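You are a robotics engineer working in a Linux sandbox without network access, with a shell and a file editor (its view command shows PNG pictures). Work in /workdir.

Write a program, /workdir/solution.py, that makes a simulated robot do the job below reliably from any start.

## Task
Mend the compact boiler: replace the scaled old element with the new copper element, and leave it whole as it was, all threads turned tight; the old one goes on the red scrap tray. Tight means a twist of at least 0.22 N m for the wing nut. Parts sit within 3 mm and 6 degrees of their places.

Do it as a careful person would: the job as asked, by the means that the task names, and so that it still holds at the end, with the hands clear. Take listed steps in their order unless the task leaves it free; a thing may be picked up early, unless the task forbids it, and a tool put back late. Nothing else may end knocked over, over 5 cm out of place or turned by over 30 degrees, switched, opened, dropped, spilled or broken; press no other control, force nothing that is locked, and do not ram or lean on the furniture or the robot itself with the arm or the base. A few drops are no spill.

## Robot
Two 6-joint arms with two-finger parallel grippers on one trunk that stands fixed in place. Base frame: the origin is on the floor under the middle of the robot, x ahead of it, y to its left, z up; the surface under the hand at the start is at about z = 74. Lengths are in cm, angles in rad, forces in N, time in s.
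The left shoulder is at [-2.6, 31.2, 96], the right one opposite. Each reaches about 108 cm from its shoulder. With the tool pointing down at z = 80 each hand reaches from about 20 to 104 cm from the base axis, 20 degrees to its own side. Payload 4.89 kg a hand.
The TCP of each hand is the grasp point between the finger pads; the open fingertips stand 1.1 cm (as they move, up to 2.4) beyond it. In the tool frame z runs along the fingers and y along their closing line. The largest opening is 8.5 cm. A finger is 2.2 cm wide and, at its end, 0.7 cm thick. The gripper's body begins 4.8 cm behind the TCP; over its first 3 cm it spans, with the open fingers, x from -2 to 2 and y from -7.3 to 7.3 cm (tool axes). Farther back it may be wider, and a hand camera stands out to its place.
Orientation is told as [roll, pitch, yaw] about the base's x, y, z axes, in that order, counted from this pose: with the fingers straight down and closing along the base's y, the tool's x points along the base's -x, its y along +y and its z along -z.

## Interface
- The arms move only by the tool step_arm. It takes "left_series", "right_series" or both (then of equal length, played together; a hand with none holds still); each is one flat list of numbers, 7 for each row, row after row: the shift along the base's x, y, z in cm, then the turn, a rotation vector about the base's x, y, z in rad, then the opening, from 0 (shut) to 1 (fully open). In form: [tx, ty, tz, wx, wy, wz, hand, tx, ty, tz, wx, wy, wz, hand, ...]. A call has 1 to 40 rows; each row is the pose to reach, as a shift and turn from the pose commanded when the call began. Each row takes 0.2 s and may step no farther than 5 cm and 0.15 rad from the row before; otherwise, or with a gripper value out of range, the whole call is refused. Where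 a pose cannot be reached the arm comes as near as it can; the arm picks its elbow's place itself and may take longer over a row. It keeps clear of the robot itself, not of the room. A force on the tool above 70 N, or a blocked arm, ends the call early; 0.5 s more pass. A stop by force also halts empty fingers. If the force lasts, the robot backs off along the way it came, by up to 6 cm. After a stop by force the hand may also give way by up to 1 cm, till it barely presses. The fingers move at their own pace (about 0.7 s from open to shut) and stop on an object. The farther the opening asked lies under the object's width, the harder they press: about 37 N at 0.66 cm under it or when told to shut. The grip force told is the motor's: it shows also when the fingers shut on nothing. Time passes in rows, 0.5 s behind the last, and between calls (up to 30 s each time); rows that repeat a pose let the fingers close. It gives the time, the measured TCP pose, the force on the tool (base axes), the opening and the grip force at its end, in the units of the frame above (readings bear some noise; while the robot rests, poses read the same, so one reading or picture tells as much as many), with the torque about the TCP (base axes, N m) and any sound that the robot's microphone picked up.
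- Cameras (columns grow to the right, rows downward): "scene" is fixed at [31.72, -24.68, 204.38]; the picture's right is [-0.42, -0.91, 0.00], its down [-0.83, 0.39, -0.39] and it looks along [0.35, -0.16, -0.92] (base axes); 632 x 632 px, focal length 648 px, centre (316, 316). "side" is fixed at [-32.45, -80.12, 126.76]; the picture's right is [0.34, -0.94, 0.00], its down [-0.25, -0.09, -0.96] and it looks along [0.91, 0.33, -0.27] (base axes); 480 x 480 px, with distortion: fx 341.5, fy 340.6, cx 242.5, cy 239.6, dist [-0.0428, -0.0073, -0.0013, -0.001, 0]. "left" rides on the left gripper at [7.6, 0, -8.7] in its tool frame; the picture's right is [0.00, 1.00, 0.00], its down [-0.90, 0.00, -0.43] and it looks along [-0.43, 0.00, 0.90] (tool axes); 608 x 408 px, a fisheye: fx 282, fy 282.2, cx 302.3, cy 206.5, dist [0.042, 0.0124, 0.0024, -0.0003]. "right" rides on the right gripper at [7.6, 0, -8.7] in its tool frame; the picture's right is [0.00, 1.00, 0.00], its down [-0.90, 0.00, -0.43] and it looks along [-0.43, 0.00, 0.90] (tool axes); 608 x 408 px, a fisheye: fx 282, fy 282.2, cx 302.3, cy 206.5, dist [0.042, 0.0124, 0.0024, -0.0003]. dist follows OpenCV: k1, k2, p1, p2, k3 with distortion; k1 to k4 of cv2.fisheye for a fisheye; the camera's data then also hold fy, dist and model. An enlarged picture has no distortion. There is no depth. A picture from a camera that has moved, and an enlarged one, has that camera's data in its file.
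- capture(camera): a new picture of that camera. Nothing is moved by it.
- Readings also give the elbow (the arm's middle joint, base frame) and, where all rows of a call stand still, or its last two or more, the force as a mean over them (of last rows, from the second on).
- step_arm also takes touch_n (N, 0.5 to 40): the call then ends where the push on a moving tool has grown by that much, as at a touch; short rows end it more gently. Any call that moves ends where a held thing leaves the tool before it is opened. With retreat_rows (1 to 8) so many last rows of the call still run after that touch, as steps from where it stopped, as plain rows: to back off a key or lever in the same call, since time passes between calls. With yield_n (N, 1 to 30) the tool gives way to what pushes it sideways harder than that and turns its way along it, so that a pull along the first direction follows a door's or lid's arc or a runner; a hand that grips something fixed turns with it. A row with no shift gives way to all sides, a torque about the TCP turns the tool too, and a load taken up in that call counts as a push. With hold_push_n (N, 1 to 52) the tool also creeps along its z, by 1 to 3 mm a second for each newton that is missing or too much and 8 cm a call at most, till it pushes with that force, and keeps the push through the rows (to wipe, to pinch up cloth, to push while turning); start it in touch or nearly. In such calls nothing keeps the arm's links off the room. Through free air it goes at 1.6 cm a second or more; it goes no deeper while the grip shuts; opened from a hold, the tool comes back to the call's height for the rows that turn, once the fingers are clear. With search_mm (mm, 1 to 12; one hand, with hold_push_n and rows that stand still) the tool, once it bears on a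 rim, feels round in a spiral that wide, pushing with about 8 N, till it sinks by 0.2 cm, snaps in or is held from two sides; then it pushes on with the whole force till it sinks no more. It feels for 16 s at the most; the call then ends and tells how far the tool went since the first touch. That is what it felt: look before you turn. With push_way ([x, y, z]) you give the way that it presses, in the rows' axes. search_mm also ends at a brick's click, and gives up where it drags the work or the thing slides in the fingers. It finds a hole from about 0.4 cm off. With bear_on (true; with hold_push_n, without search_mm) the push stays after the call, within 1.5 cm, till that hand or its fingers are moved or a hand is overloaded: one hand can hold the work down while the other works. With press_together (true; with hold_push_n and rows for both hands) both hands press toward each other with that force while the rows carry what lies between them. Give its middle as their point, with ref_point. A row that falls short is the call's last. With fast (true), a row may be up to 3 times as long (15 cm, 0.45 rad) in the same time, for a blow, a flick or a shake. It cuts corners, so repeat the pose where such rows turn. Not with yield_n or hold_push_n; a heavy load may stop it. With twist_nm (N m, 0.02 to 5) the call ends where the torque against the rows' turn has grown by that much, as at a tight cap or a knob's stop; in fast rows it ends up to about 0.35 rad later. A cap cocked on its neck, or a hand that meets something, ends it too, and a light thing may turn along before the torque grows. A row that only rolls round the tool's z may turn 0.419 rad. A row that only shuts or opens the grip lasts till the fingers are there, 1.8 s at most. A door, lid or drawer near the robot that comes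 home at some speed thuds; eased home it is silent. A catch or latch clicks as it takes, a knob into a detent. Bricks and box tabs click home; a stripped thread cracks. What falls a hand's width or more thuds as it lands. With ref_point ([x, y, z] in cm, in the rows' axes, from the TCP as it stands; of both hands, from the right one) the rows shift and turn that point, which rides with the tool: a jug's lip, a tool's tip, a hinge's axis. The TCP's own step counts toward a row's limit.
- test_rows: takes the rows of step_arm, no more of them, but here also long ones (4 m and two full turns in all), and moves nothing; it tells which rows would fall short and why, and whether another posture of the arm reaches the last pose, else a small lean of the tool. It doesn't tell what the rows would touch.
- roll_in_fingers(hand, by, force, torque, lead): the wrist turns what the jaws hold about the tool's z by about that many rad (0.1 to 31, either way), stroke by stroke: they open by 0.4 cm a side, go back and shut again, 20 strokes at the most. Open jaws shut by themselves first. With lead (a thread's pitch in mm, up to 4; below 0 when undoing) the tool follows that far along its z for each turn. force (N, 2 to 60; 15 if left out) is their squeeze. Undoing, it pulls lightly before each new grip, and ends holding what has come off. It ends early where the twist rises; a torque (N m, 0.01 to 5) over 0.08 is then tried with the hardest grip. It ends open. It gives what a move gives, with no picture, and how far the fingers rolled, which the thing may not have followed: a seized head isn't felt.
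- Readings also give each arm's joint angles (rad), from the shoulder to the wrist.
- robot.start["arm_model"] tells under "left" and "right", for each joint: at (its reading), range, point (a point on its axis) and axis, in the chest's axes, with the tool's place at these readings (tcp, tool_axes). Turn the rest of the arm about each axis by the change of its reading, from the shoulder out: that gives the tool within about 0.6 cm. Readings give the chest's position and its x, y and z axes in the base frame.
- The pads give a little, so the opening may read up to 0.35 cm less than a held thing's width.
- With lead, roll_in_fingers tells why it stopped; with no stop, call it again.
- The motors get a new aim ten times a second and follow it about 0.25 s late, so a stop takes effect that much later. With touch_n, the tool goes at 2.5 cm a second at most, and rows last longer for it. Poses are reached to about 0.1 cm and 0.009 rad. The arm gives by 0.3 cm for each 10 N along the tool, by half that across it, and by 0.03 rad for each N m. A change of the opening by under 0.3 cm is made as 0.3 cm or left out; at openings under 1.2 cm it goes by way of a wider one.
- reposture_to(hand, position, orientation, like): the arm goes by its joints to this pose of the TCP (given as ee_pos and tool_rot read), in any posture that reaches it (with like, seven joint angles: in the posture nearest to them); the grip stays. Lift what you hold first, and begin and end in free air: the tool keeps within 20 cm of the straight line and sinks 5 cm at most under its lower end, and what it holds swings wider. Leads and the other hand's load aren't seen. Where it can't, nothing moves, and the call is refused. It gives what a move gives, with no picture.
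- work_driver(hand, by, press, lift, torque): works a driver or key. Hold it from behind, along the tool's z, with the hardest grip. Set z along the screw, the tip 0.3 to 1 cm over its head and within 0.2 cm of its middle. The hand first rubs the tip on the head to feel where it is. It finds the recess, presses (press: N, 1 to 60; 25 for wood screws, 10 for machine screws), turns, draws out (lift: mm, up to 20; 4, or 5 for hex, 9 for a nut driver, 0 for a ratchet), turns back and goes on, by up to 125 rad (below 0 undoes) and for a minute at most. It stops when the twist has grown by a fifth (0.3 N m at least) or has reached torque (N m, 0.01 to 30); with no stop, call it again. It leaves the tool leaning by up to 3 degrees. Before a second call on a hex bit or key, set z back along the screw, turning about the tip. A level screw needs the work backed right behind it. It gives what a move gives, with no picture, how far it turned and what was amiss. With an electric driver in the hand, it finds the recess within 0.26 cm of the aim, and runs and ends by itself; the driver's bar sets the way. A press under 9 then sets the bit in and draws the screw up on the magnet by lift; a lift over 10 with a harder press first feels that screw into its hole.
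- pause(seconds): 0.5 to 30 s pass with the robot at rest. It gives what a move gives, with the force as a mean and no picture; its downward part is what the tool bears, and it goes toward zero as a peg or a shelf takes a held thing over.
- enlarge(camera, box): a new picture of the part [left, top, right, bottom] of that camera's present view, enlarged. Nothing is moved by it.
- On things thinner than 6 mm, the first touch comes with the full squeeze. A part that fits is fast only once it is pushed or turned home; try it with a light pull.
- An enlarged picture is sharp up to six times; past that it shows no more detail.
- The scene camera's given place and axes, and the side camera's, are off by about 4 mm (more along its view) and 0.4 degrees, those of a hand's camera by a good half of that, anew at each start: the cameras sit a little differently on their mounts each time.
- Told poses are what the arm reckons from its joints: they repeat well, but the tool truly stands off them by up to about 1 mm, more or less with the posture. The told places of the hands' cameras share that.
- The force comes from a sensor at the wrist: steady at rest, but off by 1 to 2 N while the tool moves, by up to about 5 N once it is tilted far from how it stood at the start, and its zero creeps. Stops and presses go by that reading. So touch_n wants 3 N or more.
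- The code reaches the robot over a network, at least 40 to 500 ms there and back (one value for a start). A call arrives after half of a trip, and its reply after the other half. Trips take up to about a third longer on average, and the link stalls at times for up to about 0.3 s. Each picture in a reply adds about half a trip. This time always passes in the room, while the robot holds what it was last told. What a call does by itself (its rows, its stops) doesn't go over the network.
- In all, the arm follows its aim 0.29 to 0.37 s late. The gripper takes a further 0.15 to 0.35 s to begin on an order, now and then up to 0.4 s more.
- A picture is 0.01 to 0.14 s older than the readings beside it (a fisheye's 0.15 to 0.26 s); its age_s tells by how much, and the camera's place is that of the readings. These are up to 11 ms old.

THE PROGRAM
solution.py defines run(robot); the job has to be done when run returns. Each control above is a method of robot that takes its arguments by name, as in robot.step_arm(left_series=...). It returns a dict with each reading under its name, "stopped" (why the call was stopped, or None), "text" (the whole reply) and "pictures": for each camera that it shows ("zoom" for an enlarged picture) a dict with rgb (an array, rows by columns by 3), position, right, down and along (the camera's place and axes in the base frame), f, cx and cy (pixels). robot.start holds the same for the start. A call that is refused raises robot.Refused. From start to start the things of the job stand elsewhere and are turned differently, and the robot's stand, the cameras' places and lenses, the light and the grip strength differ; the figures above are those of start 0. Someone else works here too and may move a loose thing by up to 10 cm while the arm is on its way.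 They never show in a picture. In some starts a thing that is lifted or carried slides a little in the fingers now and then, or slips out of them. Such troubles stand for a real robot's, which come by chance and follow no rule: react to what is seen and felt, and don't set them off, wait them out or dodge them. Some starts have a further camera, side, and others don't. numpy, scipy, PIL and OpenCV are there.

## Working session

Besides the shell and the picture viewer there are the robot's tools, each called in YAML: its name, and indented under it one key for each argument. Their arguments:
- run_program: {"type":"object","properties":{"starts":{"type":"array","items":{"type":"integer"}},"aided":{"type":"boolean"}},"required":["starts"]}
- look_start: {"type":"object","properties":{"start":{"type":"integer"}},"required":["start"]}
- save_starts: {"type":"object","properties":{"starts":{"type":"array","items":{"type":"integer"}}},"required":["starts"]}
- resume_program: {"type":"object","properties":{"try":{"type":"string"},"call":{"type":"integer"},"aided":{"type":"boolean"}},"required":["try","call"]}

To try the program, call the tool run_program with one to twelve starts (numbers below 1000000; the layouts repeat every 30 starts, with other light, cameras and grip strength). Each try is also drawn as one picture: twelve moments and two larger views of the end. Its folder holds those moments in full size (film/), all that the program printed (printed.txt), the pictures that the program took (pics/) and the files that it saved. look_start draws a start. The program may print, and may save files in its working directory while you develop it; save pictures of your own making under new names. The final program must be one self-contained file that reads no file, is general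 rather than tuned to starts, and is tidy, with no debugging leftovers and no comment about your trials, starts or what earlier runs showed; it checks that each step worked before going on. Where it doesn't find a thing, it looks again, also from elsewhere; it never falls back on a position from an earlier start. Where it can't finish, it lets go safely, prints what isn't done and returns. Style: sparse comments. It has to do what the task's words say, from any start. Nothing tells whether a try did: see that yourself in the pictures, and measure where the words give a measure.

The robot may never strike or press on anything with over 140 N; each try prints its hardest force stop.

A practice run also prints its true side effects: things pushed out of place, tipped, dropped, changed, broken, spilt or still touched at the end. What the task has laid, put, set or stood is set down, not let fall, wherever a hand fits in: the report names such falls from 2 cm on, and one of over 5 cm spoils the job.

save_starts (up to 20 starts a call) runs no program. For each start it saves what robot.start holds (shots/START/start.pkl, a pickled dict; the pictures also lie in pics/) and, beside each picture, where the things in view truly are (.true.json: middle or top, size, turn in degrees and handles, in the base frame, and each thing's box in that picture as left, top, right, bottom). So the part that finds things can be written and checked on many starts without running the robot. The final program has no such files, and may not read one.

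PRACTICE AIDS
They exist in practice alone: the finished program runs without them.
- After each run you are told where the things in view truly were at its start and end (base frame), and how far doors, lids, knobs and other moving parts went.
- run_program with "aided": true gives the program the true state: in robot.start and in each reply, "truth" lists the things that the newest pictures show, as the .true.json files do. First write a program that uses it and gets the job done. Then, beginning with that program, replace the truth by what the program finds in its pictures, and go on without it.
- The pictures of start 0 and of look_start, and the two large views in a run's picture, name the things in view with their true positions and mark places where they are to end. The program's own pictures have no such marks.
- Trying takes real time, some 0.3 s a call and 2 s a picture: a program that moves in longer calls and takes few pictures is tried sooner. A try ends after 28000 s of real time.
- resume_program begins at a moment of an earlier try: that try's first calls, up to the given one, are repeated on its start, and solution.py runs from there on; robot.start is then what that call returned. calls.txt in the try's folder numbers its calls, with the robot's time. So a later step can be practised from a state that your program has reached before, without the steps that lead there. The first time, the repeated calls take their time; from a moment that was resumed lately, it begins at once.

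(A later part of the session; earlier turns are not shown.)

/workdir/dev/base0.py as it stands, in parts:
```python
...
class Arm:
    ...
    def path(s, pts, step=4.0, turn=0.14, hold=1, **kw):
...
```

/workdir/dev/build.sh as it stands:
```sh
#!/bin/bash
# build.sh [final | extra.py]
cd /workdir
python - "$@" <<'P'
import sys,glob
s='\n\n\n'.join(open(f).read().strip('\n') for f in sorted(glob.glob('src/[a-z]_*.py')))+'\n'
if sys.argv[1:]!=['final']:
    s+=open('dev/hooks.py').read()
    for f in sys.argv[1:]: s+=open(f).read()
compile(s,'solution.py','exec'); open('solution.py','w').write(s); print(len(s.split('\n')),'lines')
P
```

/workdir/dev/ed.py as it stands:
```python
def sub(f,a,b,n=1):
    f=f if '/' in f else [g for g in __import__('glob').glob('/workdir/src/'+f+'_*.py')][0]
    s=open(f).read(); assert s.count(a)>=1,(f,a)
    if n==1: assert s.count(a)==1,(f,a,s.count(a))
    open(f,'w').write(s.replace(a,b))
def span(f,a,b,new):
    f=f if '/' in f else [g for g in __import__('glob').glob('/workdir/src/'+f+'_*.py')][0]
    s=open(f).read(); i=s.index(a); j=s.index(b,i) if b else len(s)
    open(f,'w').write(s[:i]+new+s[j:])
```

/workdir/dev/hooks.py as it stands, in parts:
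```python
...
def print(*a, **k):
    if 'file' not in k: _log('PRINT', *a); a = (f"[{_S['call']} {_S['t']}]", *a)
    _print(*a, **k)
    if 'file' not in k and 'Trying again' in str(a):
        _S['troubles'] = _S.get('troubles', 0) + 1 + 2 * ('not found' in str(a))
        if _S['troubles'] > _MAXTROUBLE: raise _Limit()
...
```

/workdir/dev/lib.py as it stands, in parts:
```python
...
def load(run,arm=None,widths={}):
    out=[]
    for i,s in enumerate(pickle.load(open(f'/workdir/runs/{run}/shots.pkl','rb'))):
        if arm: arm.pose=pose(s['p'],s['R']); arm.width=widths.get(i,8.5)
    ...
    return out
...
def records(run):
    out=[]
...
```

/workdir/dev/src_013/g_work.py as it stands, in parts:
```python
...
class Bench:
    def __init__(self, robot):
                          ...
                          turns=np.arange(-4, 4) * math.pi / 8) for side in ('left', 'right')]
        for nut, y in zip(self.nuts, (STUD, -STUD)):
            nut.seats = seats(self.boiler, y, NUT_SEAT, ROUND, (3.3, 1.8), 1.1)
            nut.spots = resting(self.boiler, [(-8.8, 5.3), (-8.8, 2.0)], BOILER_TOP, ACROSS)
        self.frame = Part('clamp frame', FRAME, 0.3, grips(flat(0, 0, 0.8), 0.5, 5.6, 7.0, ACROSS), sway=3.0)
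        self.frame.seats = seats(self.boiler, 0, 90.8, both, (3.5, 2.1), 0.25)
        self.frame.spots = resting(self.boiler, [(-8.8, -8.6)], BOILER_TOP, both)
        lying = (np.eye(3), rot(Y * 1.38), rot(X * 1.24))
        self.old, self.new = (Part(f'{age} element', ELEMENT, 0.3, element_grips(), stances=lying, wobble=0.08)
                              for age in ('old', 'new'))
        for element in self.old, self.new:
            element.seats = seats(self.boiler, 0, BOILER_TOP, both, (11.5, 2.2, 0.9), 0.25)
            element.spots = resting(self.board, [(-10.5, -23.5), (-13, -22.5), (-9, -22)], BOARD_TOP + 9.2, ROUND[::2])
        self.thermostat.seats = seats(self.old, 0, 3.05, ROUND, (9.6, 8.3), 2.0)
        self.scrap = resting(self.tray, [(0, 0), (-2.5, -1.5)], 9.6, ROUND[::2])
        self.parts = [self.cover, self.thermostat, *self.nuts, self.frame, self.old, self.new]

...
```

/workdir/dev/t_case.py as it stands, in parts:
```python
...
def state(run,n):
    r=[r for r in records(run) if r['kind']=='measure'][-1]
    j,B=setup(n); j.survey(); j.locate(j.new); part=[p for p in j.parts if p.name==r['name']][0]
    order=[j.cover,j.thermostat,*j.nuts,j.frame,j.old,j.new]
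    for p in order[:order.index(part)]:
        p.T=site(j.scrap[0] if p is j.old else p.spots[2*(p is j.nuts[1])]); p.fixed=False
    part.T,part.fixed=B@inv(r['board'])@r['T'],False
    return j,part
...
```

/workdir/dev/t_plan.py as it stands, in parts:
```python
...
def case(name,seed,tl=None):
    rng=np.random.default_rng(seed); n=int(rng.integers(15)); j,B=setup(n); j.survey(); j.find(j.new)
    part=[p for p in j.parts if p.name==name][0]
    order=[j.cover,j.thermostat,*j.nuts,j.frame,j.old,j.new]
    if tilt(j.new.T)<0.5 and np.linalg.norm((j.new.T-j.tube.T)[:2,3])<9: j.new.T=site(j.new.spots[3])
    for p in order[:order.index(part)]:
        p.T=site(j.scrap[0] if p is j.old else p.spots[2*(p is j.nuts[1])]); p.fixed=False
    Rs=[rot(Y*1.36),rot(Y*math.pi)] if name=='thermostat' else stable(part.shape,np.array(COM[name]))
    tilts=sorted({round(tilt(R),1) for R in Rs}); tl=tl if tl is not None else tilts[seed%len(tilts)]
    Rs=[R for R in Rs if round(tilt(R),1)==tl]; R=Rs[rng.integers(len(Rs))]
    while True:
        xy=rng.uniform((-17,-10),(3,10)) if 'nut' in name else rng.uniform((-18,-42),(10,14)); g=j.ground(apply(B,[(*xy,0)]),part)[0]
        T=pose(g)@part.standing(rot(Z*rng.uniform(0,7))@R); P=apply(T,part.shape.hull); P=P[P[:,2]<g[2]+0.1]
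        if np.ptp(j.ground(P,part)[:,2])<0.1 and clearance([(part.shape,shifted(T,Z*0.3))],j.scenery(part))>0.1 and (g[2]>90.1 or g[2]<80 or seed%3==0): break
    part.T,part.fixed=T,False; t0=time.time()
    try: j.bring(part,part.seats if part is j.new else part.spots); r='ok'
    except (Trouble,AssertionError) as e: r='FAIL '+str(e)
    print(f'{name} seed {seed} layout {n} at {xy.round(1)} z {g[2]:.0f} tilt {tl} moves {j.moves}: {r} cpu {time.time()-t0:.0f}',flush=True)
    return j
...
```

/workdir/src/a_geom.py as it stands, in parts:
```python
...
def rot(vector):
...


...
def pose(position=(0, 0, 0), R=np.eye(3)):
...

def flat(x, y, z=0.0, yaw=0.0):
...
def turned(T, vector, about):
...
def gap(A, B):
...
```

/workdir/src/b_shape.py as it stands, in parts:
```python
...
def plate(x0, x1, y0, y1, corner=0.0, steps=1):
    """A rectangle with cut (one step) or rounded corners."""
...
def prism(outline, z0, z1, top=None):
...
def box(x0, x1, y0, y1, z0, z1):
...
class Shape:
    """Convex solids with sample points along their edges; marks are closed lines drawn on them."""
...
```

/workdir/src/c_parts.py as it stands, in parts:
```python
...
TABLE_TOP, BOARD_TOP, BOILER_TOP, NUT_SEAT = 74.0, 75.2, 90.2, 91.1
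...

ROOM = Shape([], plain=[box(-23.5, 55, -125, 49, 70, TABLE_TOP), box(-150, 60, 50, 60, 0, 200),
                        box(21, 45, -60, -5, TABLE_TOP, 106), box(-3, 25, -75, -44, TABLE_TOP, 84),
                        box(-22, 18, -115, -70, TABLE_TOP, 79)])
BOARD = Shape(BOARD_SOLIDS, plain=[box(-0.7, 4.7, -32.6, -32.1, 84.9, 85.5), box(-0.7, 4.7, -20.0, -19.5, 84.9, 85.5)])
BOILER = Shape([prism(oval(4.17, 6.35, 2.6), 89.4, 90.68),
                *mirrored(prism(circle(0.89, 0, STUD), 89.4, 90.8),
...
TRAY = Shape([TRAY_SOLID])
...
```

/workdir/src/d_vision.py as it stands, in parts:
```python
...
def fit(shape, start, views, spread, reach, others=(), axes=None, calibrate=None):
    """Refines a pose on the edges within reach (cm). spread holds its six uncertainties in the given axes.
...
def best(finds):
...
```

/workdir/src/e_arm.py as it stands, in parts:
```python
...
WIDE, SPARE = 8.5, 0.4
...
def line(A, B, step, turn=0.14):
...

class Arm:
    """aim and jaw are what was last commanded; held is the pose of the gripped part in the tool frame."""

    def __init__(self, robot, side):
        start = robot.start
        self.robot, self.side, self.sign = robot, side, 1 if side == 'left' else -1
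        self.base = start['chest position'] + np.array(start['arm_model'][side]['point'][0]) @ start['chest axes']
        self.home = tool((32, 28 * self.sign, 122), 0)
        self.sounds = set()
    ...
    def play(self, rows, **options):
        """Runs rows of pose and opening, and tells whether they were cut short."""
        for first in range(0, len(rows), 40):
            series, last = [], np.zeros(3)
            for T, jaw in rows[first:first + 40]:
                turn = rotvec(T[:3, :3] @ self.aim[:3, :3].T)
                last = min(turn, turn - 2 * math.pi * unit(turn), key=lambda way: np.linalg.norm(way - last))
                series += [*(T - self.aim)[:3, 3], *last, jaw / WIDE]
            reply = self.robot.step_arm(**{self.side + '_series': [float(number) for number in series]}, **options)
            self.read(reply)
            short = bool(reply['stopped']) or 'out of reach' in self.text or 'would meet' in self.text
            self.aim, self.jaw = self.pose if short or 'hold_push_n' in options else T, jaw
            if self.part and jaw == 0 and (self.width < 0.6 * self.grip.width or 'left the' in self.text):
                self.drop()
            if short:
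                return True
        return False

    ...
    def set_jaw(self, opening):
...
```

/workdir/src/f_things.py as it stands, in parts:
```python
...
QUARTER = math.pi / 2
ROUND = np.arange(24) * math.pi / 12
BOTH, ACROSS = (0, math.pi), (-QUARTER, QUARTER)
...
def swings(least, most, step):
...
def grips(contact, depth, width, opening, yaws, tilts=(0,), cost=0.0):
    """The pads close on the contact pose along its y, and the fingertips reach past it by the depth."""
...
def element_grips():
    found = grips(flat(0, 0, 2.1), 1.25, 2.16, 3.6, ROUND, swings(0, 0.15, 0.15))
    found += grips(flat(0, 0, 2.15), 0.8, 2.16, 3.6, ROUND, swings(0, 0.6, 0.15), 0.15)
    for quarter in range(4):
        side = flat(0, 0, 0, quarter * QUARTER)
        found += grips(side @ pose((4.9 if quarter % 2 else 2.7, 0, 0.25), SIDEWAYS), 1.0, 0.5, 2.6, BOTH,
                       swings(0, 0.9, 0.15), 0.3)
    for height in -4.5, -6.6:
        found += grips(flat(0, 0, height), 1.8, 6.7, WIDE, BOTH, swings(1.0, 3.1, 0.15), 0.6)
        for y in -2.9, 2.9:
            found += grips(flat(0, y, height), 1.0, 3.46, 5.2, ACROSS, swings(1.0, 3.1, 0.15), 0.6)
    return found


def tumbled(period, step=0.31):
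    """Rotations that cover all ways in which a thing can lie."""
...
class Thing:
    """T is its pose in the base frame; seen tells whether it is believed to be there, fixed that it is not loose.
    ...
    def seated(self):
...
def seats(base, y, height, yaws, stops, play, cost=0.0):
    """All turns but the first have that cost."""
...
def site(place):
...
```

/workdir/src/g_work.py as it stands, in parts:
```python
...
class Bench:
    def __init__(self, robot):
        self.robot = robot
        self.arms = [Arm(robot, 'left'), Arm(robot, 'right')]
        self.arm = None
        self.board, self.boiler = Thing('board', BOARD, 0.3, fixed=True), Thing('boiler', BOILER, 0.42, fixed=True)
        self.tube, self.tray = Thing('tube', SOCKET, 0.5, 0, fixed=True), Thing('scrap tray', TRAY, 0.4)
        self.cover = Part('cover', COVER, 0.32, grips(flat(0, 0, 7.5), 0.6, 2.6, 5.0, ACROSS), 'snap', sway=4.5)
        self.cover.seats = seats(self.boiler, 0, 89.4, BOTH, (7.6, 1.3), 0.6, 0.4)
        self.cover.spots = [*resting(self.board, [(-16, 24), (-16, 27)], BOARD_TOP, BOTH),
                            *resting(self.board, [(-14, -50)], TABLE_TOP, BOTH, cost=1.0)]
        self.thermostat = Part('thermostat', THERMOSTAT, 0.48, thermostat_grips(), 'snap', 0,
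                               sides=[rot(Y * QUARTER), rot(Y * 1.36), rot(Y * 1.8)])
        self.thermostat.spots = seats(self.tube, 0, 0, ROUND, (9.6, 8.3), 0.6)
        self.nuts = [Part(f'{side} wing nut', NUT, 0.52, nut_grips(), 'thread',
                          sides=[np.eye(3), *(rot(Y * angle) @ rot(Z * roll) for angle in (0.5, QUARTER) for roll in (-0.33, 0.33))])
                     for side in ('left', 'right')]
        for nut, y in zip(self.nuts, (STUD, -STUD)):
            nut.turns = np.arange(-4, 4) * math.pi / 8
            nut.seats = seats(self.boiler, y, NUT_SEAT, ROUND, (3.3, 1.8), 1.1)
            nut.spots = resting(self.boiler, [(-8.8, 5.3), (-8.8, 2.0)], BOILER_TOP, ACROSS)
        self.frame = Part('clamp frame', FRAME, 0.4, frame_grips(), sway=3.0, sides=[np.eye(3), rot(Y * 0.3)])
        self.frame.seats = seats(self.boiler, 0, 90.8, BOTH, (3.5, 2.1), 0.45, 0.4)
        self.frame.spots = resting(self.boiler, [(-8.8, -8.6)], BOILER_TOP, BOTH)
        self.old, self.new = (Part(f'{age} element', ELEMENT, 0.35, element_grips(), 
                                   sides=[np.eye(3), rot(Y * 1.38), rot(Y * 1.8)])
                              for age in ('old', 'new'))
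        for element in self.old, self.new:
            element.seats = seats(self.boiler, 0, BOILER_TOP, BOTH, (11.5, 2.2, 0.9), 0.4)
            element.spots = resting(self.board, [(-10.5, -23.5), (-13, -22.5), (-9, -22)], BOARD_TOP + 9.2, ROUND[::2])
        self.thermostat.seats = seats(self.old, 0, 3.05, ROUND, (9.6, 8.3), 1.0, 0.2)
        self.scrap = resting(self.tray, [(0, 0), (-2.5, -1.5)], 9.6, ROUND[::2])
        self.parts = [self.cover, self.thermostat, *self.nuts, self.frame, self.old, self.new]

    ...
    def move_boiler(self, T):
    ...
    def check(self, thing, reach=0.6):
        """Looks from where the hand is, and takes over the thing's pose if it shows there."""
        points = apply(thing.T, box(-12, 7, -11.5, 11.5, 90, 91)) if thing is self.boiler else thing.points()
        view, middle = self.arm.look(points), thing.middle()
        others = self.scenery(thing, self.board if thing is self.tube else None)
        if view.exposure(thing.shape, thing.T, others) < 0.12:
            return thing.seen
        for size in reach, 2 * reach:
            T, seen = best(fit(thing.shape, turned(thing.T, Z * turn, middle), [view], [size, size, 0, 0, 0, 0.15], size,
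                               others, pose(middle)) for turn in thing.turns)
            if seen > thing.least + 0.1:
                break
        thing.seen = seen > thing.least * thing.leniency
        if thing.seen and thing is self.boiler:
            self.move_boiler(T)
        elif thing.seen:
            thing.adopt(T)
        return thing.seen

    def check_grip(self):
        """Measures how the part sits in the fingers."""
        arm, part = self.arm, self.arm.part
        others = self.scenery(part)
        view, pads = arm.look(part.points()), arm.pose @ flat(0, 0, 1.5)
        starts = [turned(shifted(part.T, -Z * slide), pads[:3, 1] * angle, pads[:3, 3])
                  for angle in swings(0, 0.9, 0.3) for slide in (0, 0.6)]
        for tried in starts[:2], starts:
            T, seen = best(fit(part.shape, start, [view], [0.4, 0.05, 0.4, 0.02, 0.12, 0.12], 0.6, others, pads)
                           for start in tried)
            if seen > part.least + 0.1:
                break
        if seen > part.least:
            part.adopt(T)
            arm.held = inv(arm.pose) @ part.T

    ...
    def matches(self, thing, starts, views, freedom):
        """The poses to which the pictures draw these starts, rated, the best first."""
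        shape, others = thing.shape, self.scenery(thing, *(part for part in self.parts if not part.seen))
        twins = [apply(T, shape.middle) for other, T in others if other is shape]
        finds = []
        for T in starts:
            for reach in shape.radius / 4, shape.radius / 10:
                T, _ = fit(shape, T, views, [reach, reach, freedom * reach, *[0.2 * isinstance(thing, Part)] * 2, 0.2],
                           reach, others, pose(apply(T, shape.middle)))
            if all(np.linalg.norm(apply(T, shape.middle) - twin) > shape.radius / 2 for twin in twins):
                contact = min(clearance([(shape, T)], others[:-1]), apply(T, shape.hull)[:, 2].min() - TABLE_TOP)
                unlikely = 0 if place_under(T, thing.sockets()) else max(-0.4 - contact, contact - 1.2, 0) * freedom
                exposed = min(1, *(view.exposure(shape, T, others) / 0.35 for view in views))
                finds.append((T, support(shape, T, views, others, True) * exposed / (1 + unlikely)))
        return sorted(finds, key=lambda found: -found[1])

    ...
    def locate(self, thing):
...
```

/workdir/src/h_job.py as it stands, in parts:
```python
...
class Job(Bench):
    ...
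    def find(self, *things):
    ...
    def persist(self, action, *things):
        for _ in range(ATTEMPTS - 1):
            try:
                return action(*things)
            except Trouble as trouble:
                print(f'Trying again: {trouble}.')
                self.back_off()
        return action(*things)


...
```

View /tmp/a.png

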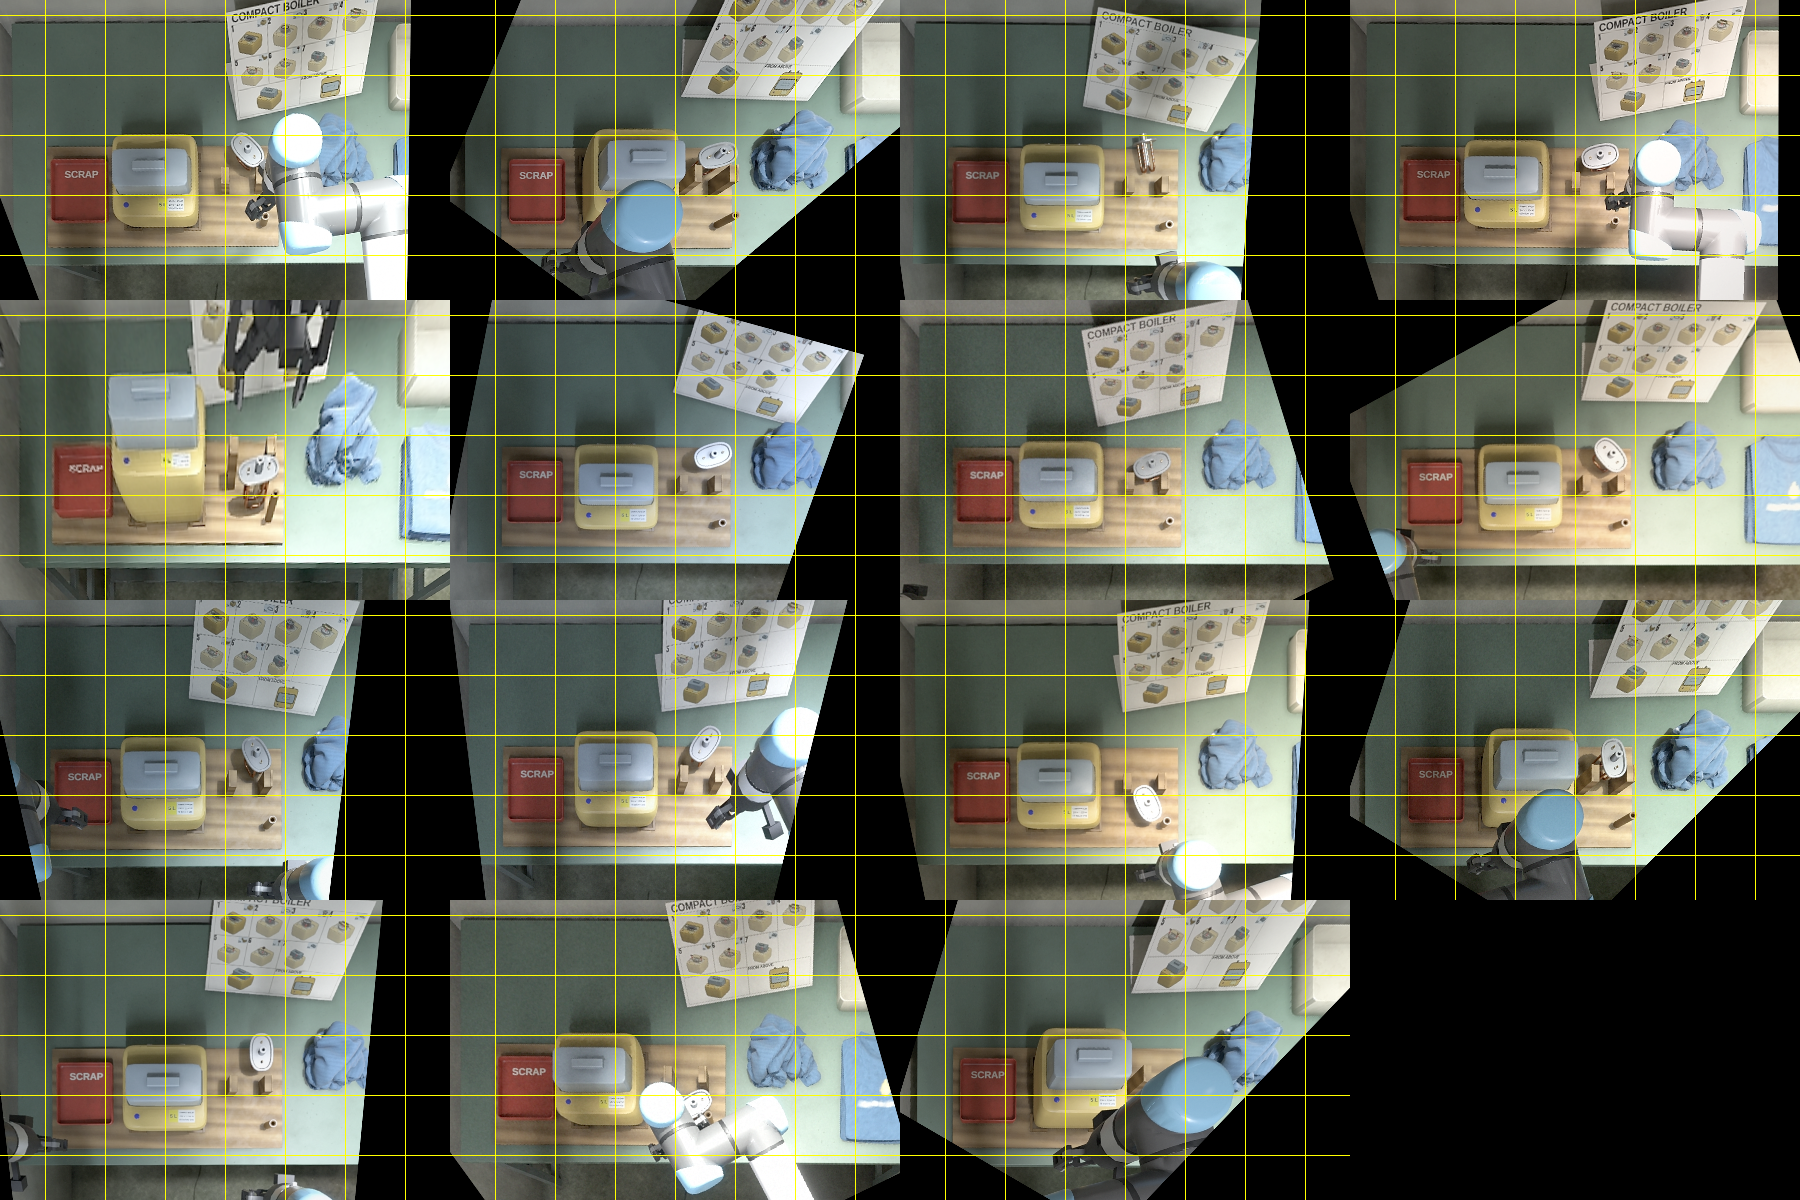

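```bash
cd /workdir && cat > /tmp/e.py <<'E'
from ed import *
span('c',"ROOM = Shape(","BOARD = Shape",'''ROOM = Shape([], plain=[box(-23.5, 55, -125, 49, 70, TABLE_TOP), box(-150, 60, 50, 60, 0, 200),
                        prism(plate(21, 52, -68, -5), TABLE_TOP, 102, plate(30, 44, -68, -5)),
                        prism(plate(0, 25, -70, -44.5, 4), TABLE_TOP, 83, plate(4, 21, -66, -49, 4)),
                        box(-18, 20, -115, -76, TABLE_TOP, 79)])
''')
sub('f',"""            found += grips(flat(0, y, height), 1.0, 3.46, 5.2, ACROSS, swings(1.0, 3.1, 0.15), 0.6)
""","""            found += grips(flat(0, y, height), 1.0, 3.46, 5.2, ACROSS, swings(1.0, 3.1, 0.15), 0.6)
    for x in -1.35, 1.35:
        for contact in pose((x, 0, -8.82), rot(X * QUARTER)), flat(x, -2.95, -4.8), flat(x, 2.95, -4.8):
            found += grips(contact, 0.8, 0.76, 1.9, ROUND, swings(0.7, 2.5, 0.22), 1.2)
""")
sub('g',"Thing('scrap tray', TRAY, 0.4)","Thing('scrap tray', TRAY, 0.33)")
sub('g',"COVER, 0.32,","COVER, 0.28,"); sub('g',"THERMOSTAT, 0.48,","THERMOSTAT, 0.46,"); sub('g',"NUT, 0.52,","NUT, 0.54,")
sub('g',"FRAME, 0.4,","FRAME, 0.35,"); sub('g',"ELEMENT, 0.35, element_grips(), \n","ELEMENT, 0.3, element_grips(),\n"); sub('g',"BOILER, 0.42,","BOILER, 0.38,")
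sub('g',"""        for size in reach, 2 * reach:
            T, seen = best(fit(thing.shape, turned(thing.T, Z * turn, middle), [view], [size, size, 0, 0, 0, 0.15], size,
                               others, pose(middle)) for turn in thing.turns)
""","""        finds = []
        for size in reach, 2 * reach:
            finds += [fit(thing.shape, turned(thing.T, Z * turn, middle), [view], [size, size, 0, 0, 0, 0.15], size,
                          others, pose(middle)) for turn in thing.turns]
            T, seen = best(finds)
""")
sub('g',"if seen > thing.least + 0.1:\n                break\n        thing.seen","if seen > thing.least + 0.15:\n                break\n        thing.seen")
sub('g',"if seen > part.least + 0.1:","if seen > part.least + 0.15:")
sub('g',"- twin) > shape.radius / 2 for twin","- twin) > 0.75 * shape.radius for twin")
sub('e','''        """Runs rows of pose and opening, and tells whether they were cut short."""
''','''        """Runs rows of pose and opening, and tells whether they were cut short."""
        rows = [(T, jaw) for (A, _), (B, jaw) in zip([(self.aim, 0), *rows], rows) for T in strides(A, B)]
''')
sub('e','''class Arm:''','''def strides(A, B):
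    """The fewest rows from A to B; a pure roll may turn farther in one."""
    return line(A, B, 4.9, 0.41 if A[:3, 2] @ B[:3, 2] > math.cos(0.002) else 0.145)


class Arm:''')
sub('h',"""            except Trouble as trouble:
                print(f'Trying again""","""            except (Trouble, self.robot.Refused) as trouble:
                print(f'Trying again""")
sub('/workdir/dev/t_plan.py',"j.find(j.new)","j.locate(j.new)")
sub('/workdir/dev/t_plan.py',"else rng.uniform((-18,-42),(10,14))","else rng.uniform((-18,-42),(19,-10)) if 'element' in name else rng.uniform((-18,-42),(10,14))")
E
PYTHONPATH=dev python /tmp/e.py; time python dev/t_case.py 016_start7 7 | grep -v left
```

```text
[[  0.063   0.718   0.694  18.523]
 [ -0.033   0.696  -0.717 -37.386]
 [ -0.997   0.022   0.068  77.697]
 [  0.      0.      0.      1.   ]]
('right', 0.5, 'hit10') 10 0.7 1.14
('right', 0.5, 'low') 2 1.29 1.29
('right', 0.5, 'ok') 2 0.77 0.92
('right', 0.5, 'reach') 35 0.07 1.59
('right', 0.5, 'spin') 5 1.1 1.59
('right', 0.8, 'hit0') 25 0.62 1.1
('right', 0.8, 'hit1') 90 0.41 1.18
('right', 0.8, 'hit10') 18 0.81 1.1
('right', 0.8, 'hit5') 49 0.73 1.17
('right', 0.8, 'low') 88 1.1 1.61
('right', 0.8, 'ok') 7 0.41 1.07
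('right', 0.8, 'out') 1 1.07 1.07
('right', 0.8, 'reach') 938 0.07 1.61
('right', 0.8, 'spin') 136 0.84 1.61
('right', 2.2, 'reach') 193 0.9 1.61
('right', 2.2, 'spin') 15 1.0 1.53
('right', 3.5, 'low') 6 1.6 1.61
('right', 3.5, 'reach') 98 1.52 1.61
('right', 3.5, 'spin') 48 1.55 1.62
('right', 6.7, 'reach') 58 0.06 1.6
('right', 6.7, 'spin') 2 1.6 1.6
   new element     right pick lean 0.41 spin  2.26 slack  1.2 | put (-15.0,-46.0) tilt 1.4 lean 0.49 spin -0.12 slack  3.3 w 0.76
real	0m3.790s
user	0m3.835s
sys	0m0.081s
```

```bash
cd /workdir && cat > /tmp/e.py <<'E'
from ed import *
sub('e',"    return line(A, B, 4.9, 0.41 if A[:3, 2] @ B[:3, 2] > math.cos(0.002) else 0.145)","""    rolls = A[:3, 2] @ B[:3, 2] > math.cos(0.002) and gap(A, B)[0] < 0.09
    return line(A, B, 4.9, 0.41 if rolls else 0.145)""")
E
PYTHONPATH=dev python /tmp/e.py; python dev/t_case.py 016_start7 7 | grep "pick lean"; (python dev/t_plan.py "new element" 0 30 > /tmp/p1.txt &) ; python dev/t_plan.py "new element" 30 60 > /tmp/p2.txt; sleep 20; cat /tmp/p1.txt /tmp/p2.txt | cut -c13- | grep -v "moves [12]: ok"
```

```text
   new element     right pick lean 0.41 spin  2.26 slack  1.2 | put (-15.0,-46.0) tilt 1.4 lean 0.49 spin -0.12 slack  3.3 w 0.76
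   new element     left  pick lean 0.78 spin -2.42 slack  4.8 | put (0.0,0.0) tilt 0.0 lean 0.60 spin  0.19 slack 20.1 w 2.16
seed 3 layout 12 at [-12.1 -18.5] z 75 tilt 2.4 moves 3: ok cpu 4
seed 4 layout 10 at [ 17.4 -13.1] z 74 tilt 3.1 moves 3: ok cpu 4
seed 9 layout 6 at [ -7.4 -22.7] z 75 tilt 3.1 moves 3: ok cpu 4
seed 18 layout 13 at [  9.9 -19.3] z 75 tilt 2.4 moves 3: ok cpu 4
seed 24 layout 5 at [-14.8 -18.2] z 75 tilt 3.1 moves 3: ok cpu 4
seed 29 layout 14 at [-13.2 -41.3] z 74 tilt 3.1 moves 3: ok cpu 3
seed 34 layout 0 at [ 16.2 -39.1] z 74 tilt 3.1 moves 3: ok cpu 4
seed 39 layout 14 at [-14.9 -18.4] z 75 tilt 3.1 moves 3: ok cpu 3
seed 46 layout 7 at [ 10.7 -25.6] z 75 tilt 1.3 moves 3: ok cpu 2
seed 48 layout 1 at [ -4.1 -36.3] z 75 tilt 2.4 moves 3: ok cpu 5
seed 53 layout 11 at [-14.1 -20.7] z 75 tilt 2.4 moves 3: ok cpu 5
seed 58 layout 7 at [-12.9 -25.1] z 75 tilt 2.4 moves 3: ok cpu 5
seed 59 layout 11 at [ -9.2 -40. ] z 74 tilt 3.1 moves 3: ok cpu 3
```

```bash
cd /workdir && cat dev/x_drop.py dev/x2.py; sed -n 158,164p runs/016_start7/calls.txt | cut -c1-120; cat > dev/resume.py <<'E'
"""resume.py run call layout side 'step name' [unseen part names] -> dev/x_res.py"""
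import sys; sys.path.insert(0,'dev')
from lib import *
run,call,n,side,step,*unseen=sys.argv[1:]
R=[r for r in records(run) if r['call']<=int(call) and r['kind'] in('check','calibrate','measure','check_grip')]
P={r['name']:r['T'].round(5).tolist() for r in R}; st=pickle.load(open(f'shots/{n}/start.pkl','rb'))
open('dev/x_res.py','w').write(f'''
_P={P!r}
_MODEL={ {k:dict(point=np.array(v['point']).tolist()) for k,v in st['arm_model'].items() if k in('left','right')}!r}
_run2=run
def run(robot):
    s=robot.start; s.setdefault('arm_model',_MODEL)
    s['pictures']={{c:robot.capture(camera=c)['pictures'][c] for c in('left','right')}}; _S['pic']=1
    _run2(robot)
_steps=Job.steps
def _restore(s):
    s.board.T=s.boiler.T=np.array(_P['boiler']); s.move_boiler(s.boiler.T); s.tray.T=s.board.T@flat(0,26.5,BOARD_TOP)
    s.new.T=s.board.T@flat(2,-26,84.4)
    for p in s.cover,*s.nuts,s.frame,s.old,s.thermostat: p.T=site(p.seats[0])
    for p in *s.parts,s.tray,s.tube:
        if p.name in _P: p.T=np.array(_P[p.name])
    for p in s.parts: p.fixed=p.seated(); p.seen=p.name not in {unseen!r}
    s.arm=s.arms[{side=="right"}]; s.arm.set_jaw(WIDE)
def steps(s):
    yield 'restore',_restore,s
    yield from itertools.dropwhile(lambda x:x[0]!={step!r},_steps(s))
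Job.steps=steps
''')
E
python dev/resume.py 016_start7 162 7 right 'fit the new element' 'new element'
```

```text
_RNG = []; _DROPS = collections.Counter()
_travel, _play = Job.travel, Arm.play
def _t(s, goal, *a):
    if not _RNG: _RNG.append(np.random.default_rng(int(abs(s.robot.start['left_ee_pos'][0]) * 100) + _SEED))
    s.arm.inject = bool(s.arm.part) and _DROPS[s.arm.part.name] > 0
    try: _travel(s, goal, *a)
    finally: s.arm.inject = False
def _p(s, rows, **k):
    if not getattr(s, 'inject', False): return _play(s, rows, **k)
    s.inject = False; _DROPS[s.part.name] -= 1; cut = int(_RNG[0].integers(0, max(1, len(rows) - 5))); _S['troubles'] = -1
    _log('INJECT', s.part.name, cut, len(rows))
    _play(s, rows[:cut] + [(T, min(8.5, s.width + 1.0)) for T, _ in (rows + rows[-1:] * 4)[cut:cut + 4]]); s.set_jaw(0)
Job.travel, Arm.play = _t, _p
def _drop(name, n=1): _DROPS[name] += n
_SEED = 0

def _steps(self):
    yield 'survey', self.survey
    yield 'cover', self.remove, self.cover
    yield 'cal', self.calibrate
    yield 'tube', self.free_tube
    yield 'd', _drop, 'thermostat'
    yield 'thermo out', self.remove, self.thermostat
    yield 'd', _drop, 'left wing nut'
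    yield 'nut', self.remove, self.nuts[0]
    for k in range(2):
        yield 'd', _drop, 'left wing nut'
        yield 'nut', self.bring, self.nuts[0], resting(self.boiler, [(-8.8, -6 + 10 * k)], BOILER_TOP, ACROSS)
    yield 'd', _drop, 'thermostat'
    yield 'thermo in', self.refit, self.thermostat
    yield 'away', self.withdraw
Job.steps=_steps
158 479.0 s step_arm
159 481.6 s step_arm
160 483.3 s step_arm
161 484.9 s step_arm
162 487.6 s step_arm
163 492.6 s step_arm
164 492.8 s capture
```

```bash
cd /workdir && cat > dev/x3.py <<'E'

def _steps(self):
    yield 'fit the new element', self.renew
    for k in range(2):
        yield 'd', _drop, 'new element'
        yield 'out', self.remove, self.new
        yield 'd', _drop, 'new element'
        yield 'in', self.refit, self.new
    yield 'd', _drop, 'clamp frame'
    yield 'frame', self.refit, self.frame
    yield 'd', _drop, 'clamp frame'
    yield 'frame', self.remove, self.frame
    yield 'away', self.withdraw
_MAXTROUBLE = 4
E
dev/build.sh dev/x_res.py dev/x_drop.py dev/x3.py
```

```text
1713 lines
```

resume_program:
  try: "016_start7"
  call: 162
  aided: true

```text
start 7: the program ran to its end; ended at 2084 s after 444 calls; force stops 0; side effects: sh element was dropped, not set down; picture: runs/017_start7/film.png
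truly, at the start (base frame, cm): new copper element middle [99.4, -6.6, 81.2], turned -134.0 degrees; service cover middle [86.6, 20.3, 93.6], turned -85.0 degrees; red scrap tray top [84.2, 46.7, 75.6], turned -85.0 degrees; scrap tray middle [84.2, 46.7, 76.7], turned -85.0 degrees
truly, at the end (base frame, cm): new copper element middle [86.7, 20.2, 87.1], turned -84.0 degrees; clamp frame middle [75.2, -3.7, 75.9], turned 109.0 degrees; wing nut middle [77.4, 24.8, 91.2], turned 6.0 degrees; wing nut middle [77.8, 21.4, 91.2], turned 6.0 degrees; stem thermostat middle [79.3, -13.5, 80.6], turned -100.0 degrees; service cover middle [68.5, 42.6, 79.4], turned 95.0 degrees; scaled old element middle [84.3, 46.6, 81.6], turned -25.0 degrees; red scrap tray top [84.2, 46.7, 75.6], turned -85.0 degrees; blue t-shirt middle [102.4, -33.2, 78.4], its own corners (two of the hem, then the upper outer ends) [[93.2, -34.9, 74.3], [103.3, -31.2, 74.2], [95.6, -46.8, 75.2], [95.1, -27.9, 74.1]], the middle of its top edge [113.7, -35.4, 74.4], 12% lying open
[59 676.6] Trying again: the new element does not go into its place.
[127 918.2] Trying again: the new element slipped out of the fingers.
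[163 1024.5] Trying again: the new element slipped out of the fingers.
[205 1112.0] Trying again: the new element slipped out of the fingers.
[243 1242.9] Trying again: the new element slipped out of the fingers.
[257 1290.4] Trying again: the fingers missed the new element.
[286 1386.8] Trying again: the new element has not stayed where it was put.
[311 1451.2] Trying again: the clamp frame is not where it was.
[360 1674.5] Trying again: no hand can move the clamp frame.
[442 2083.2] Trying again: the clamp frame was not found.
dev limit
```

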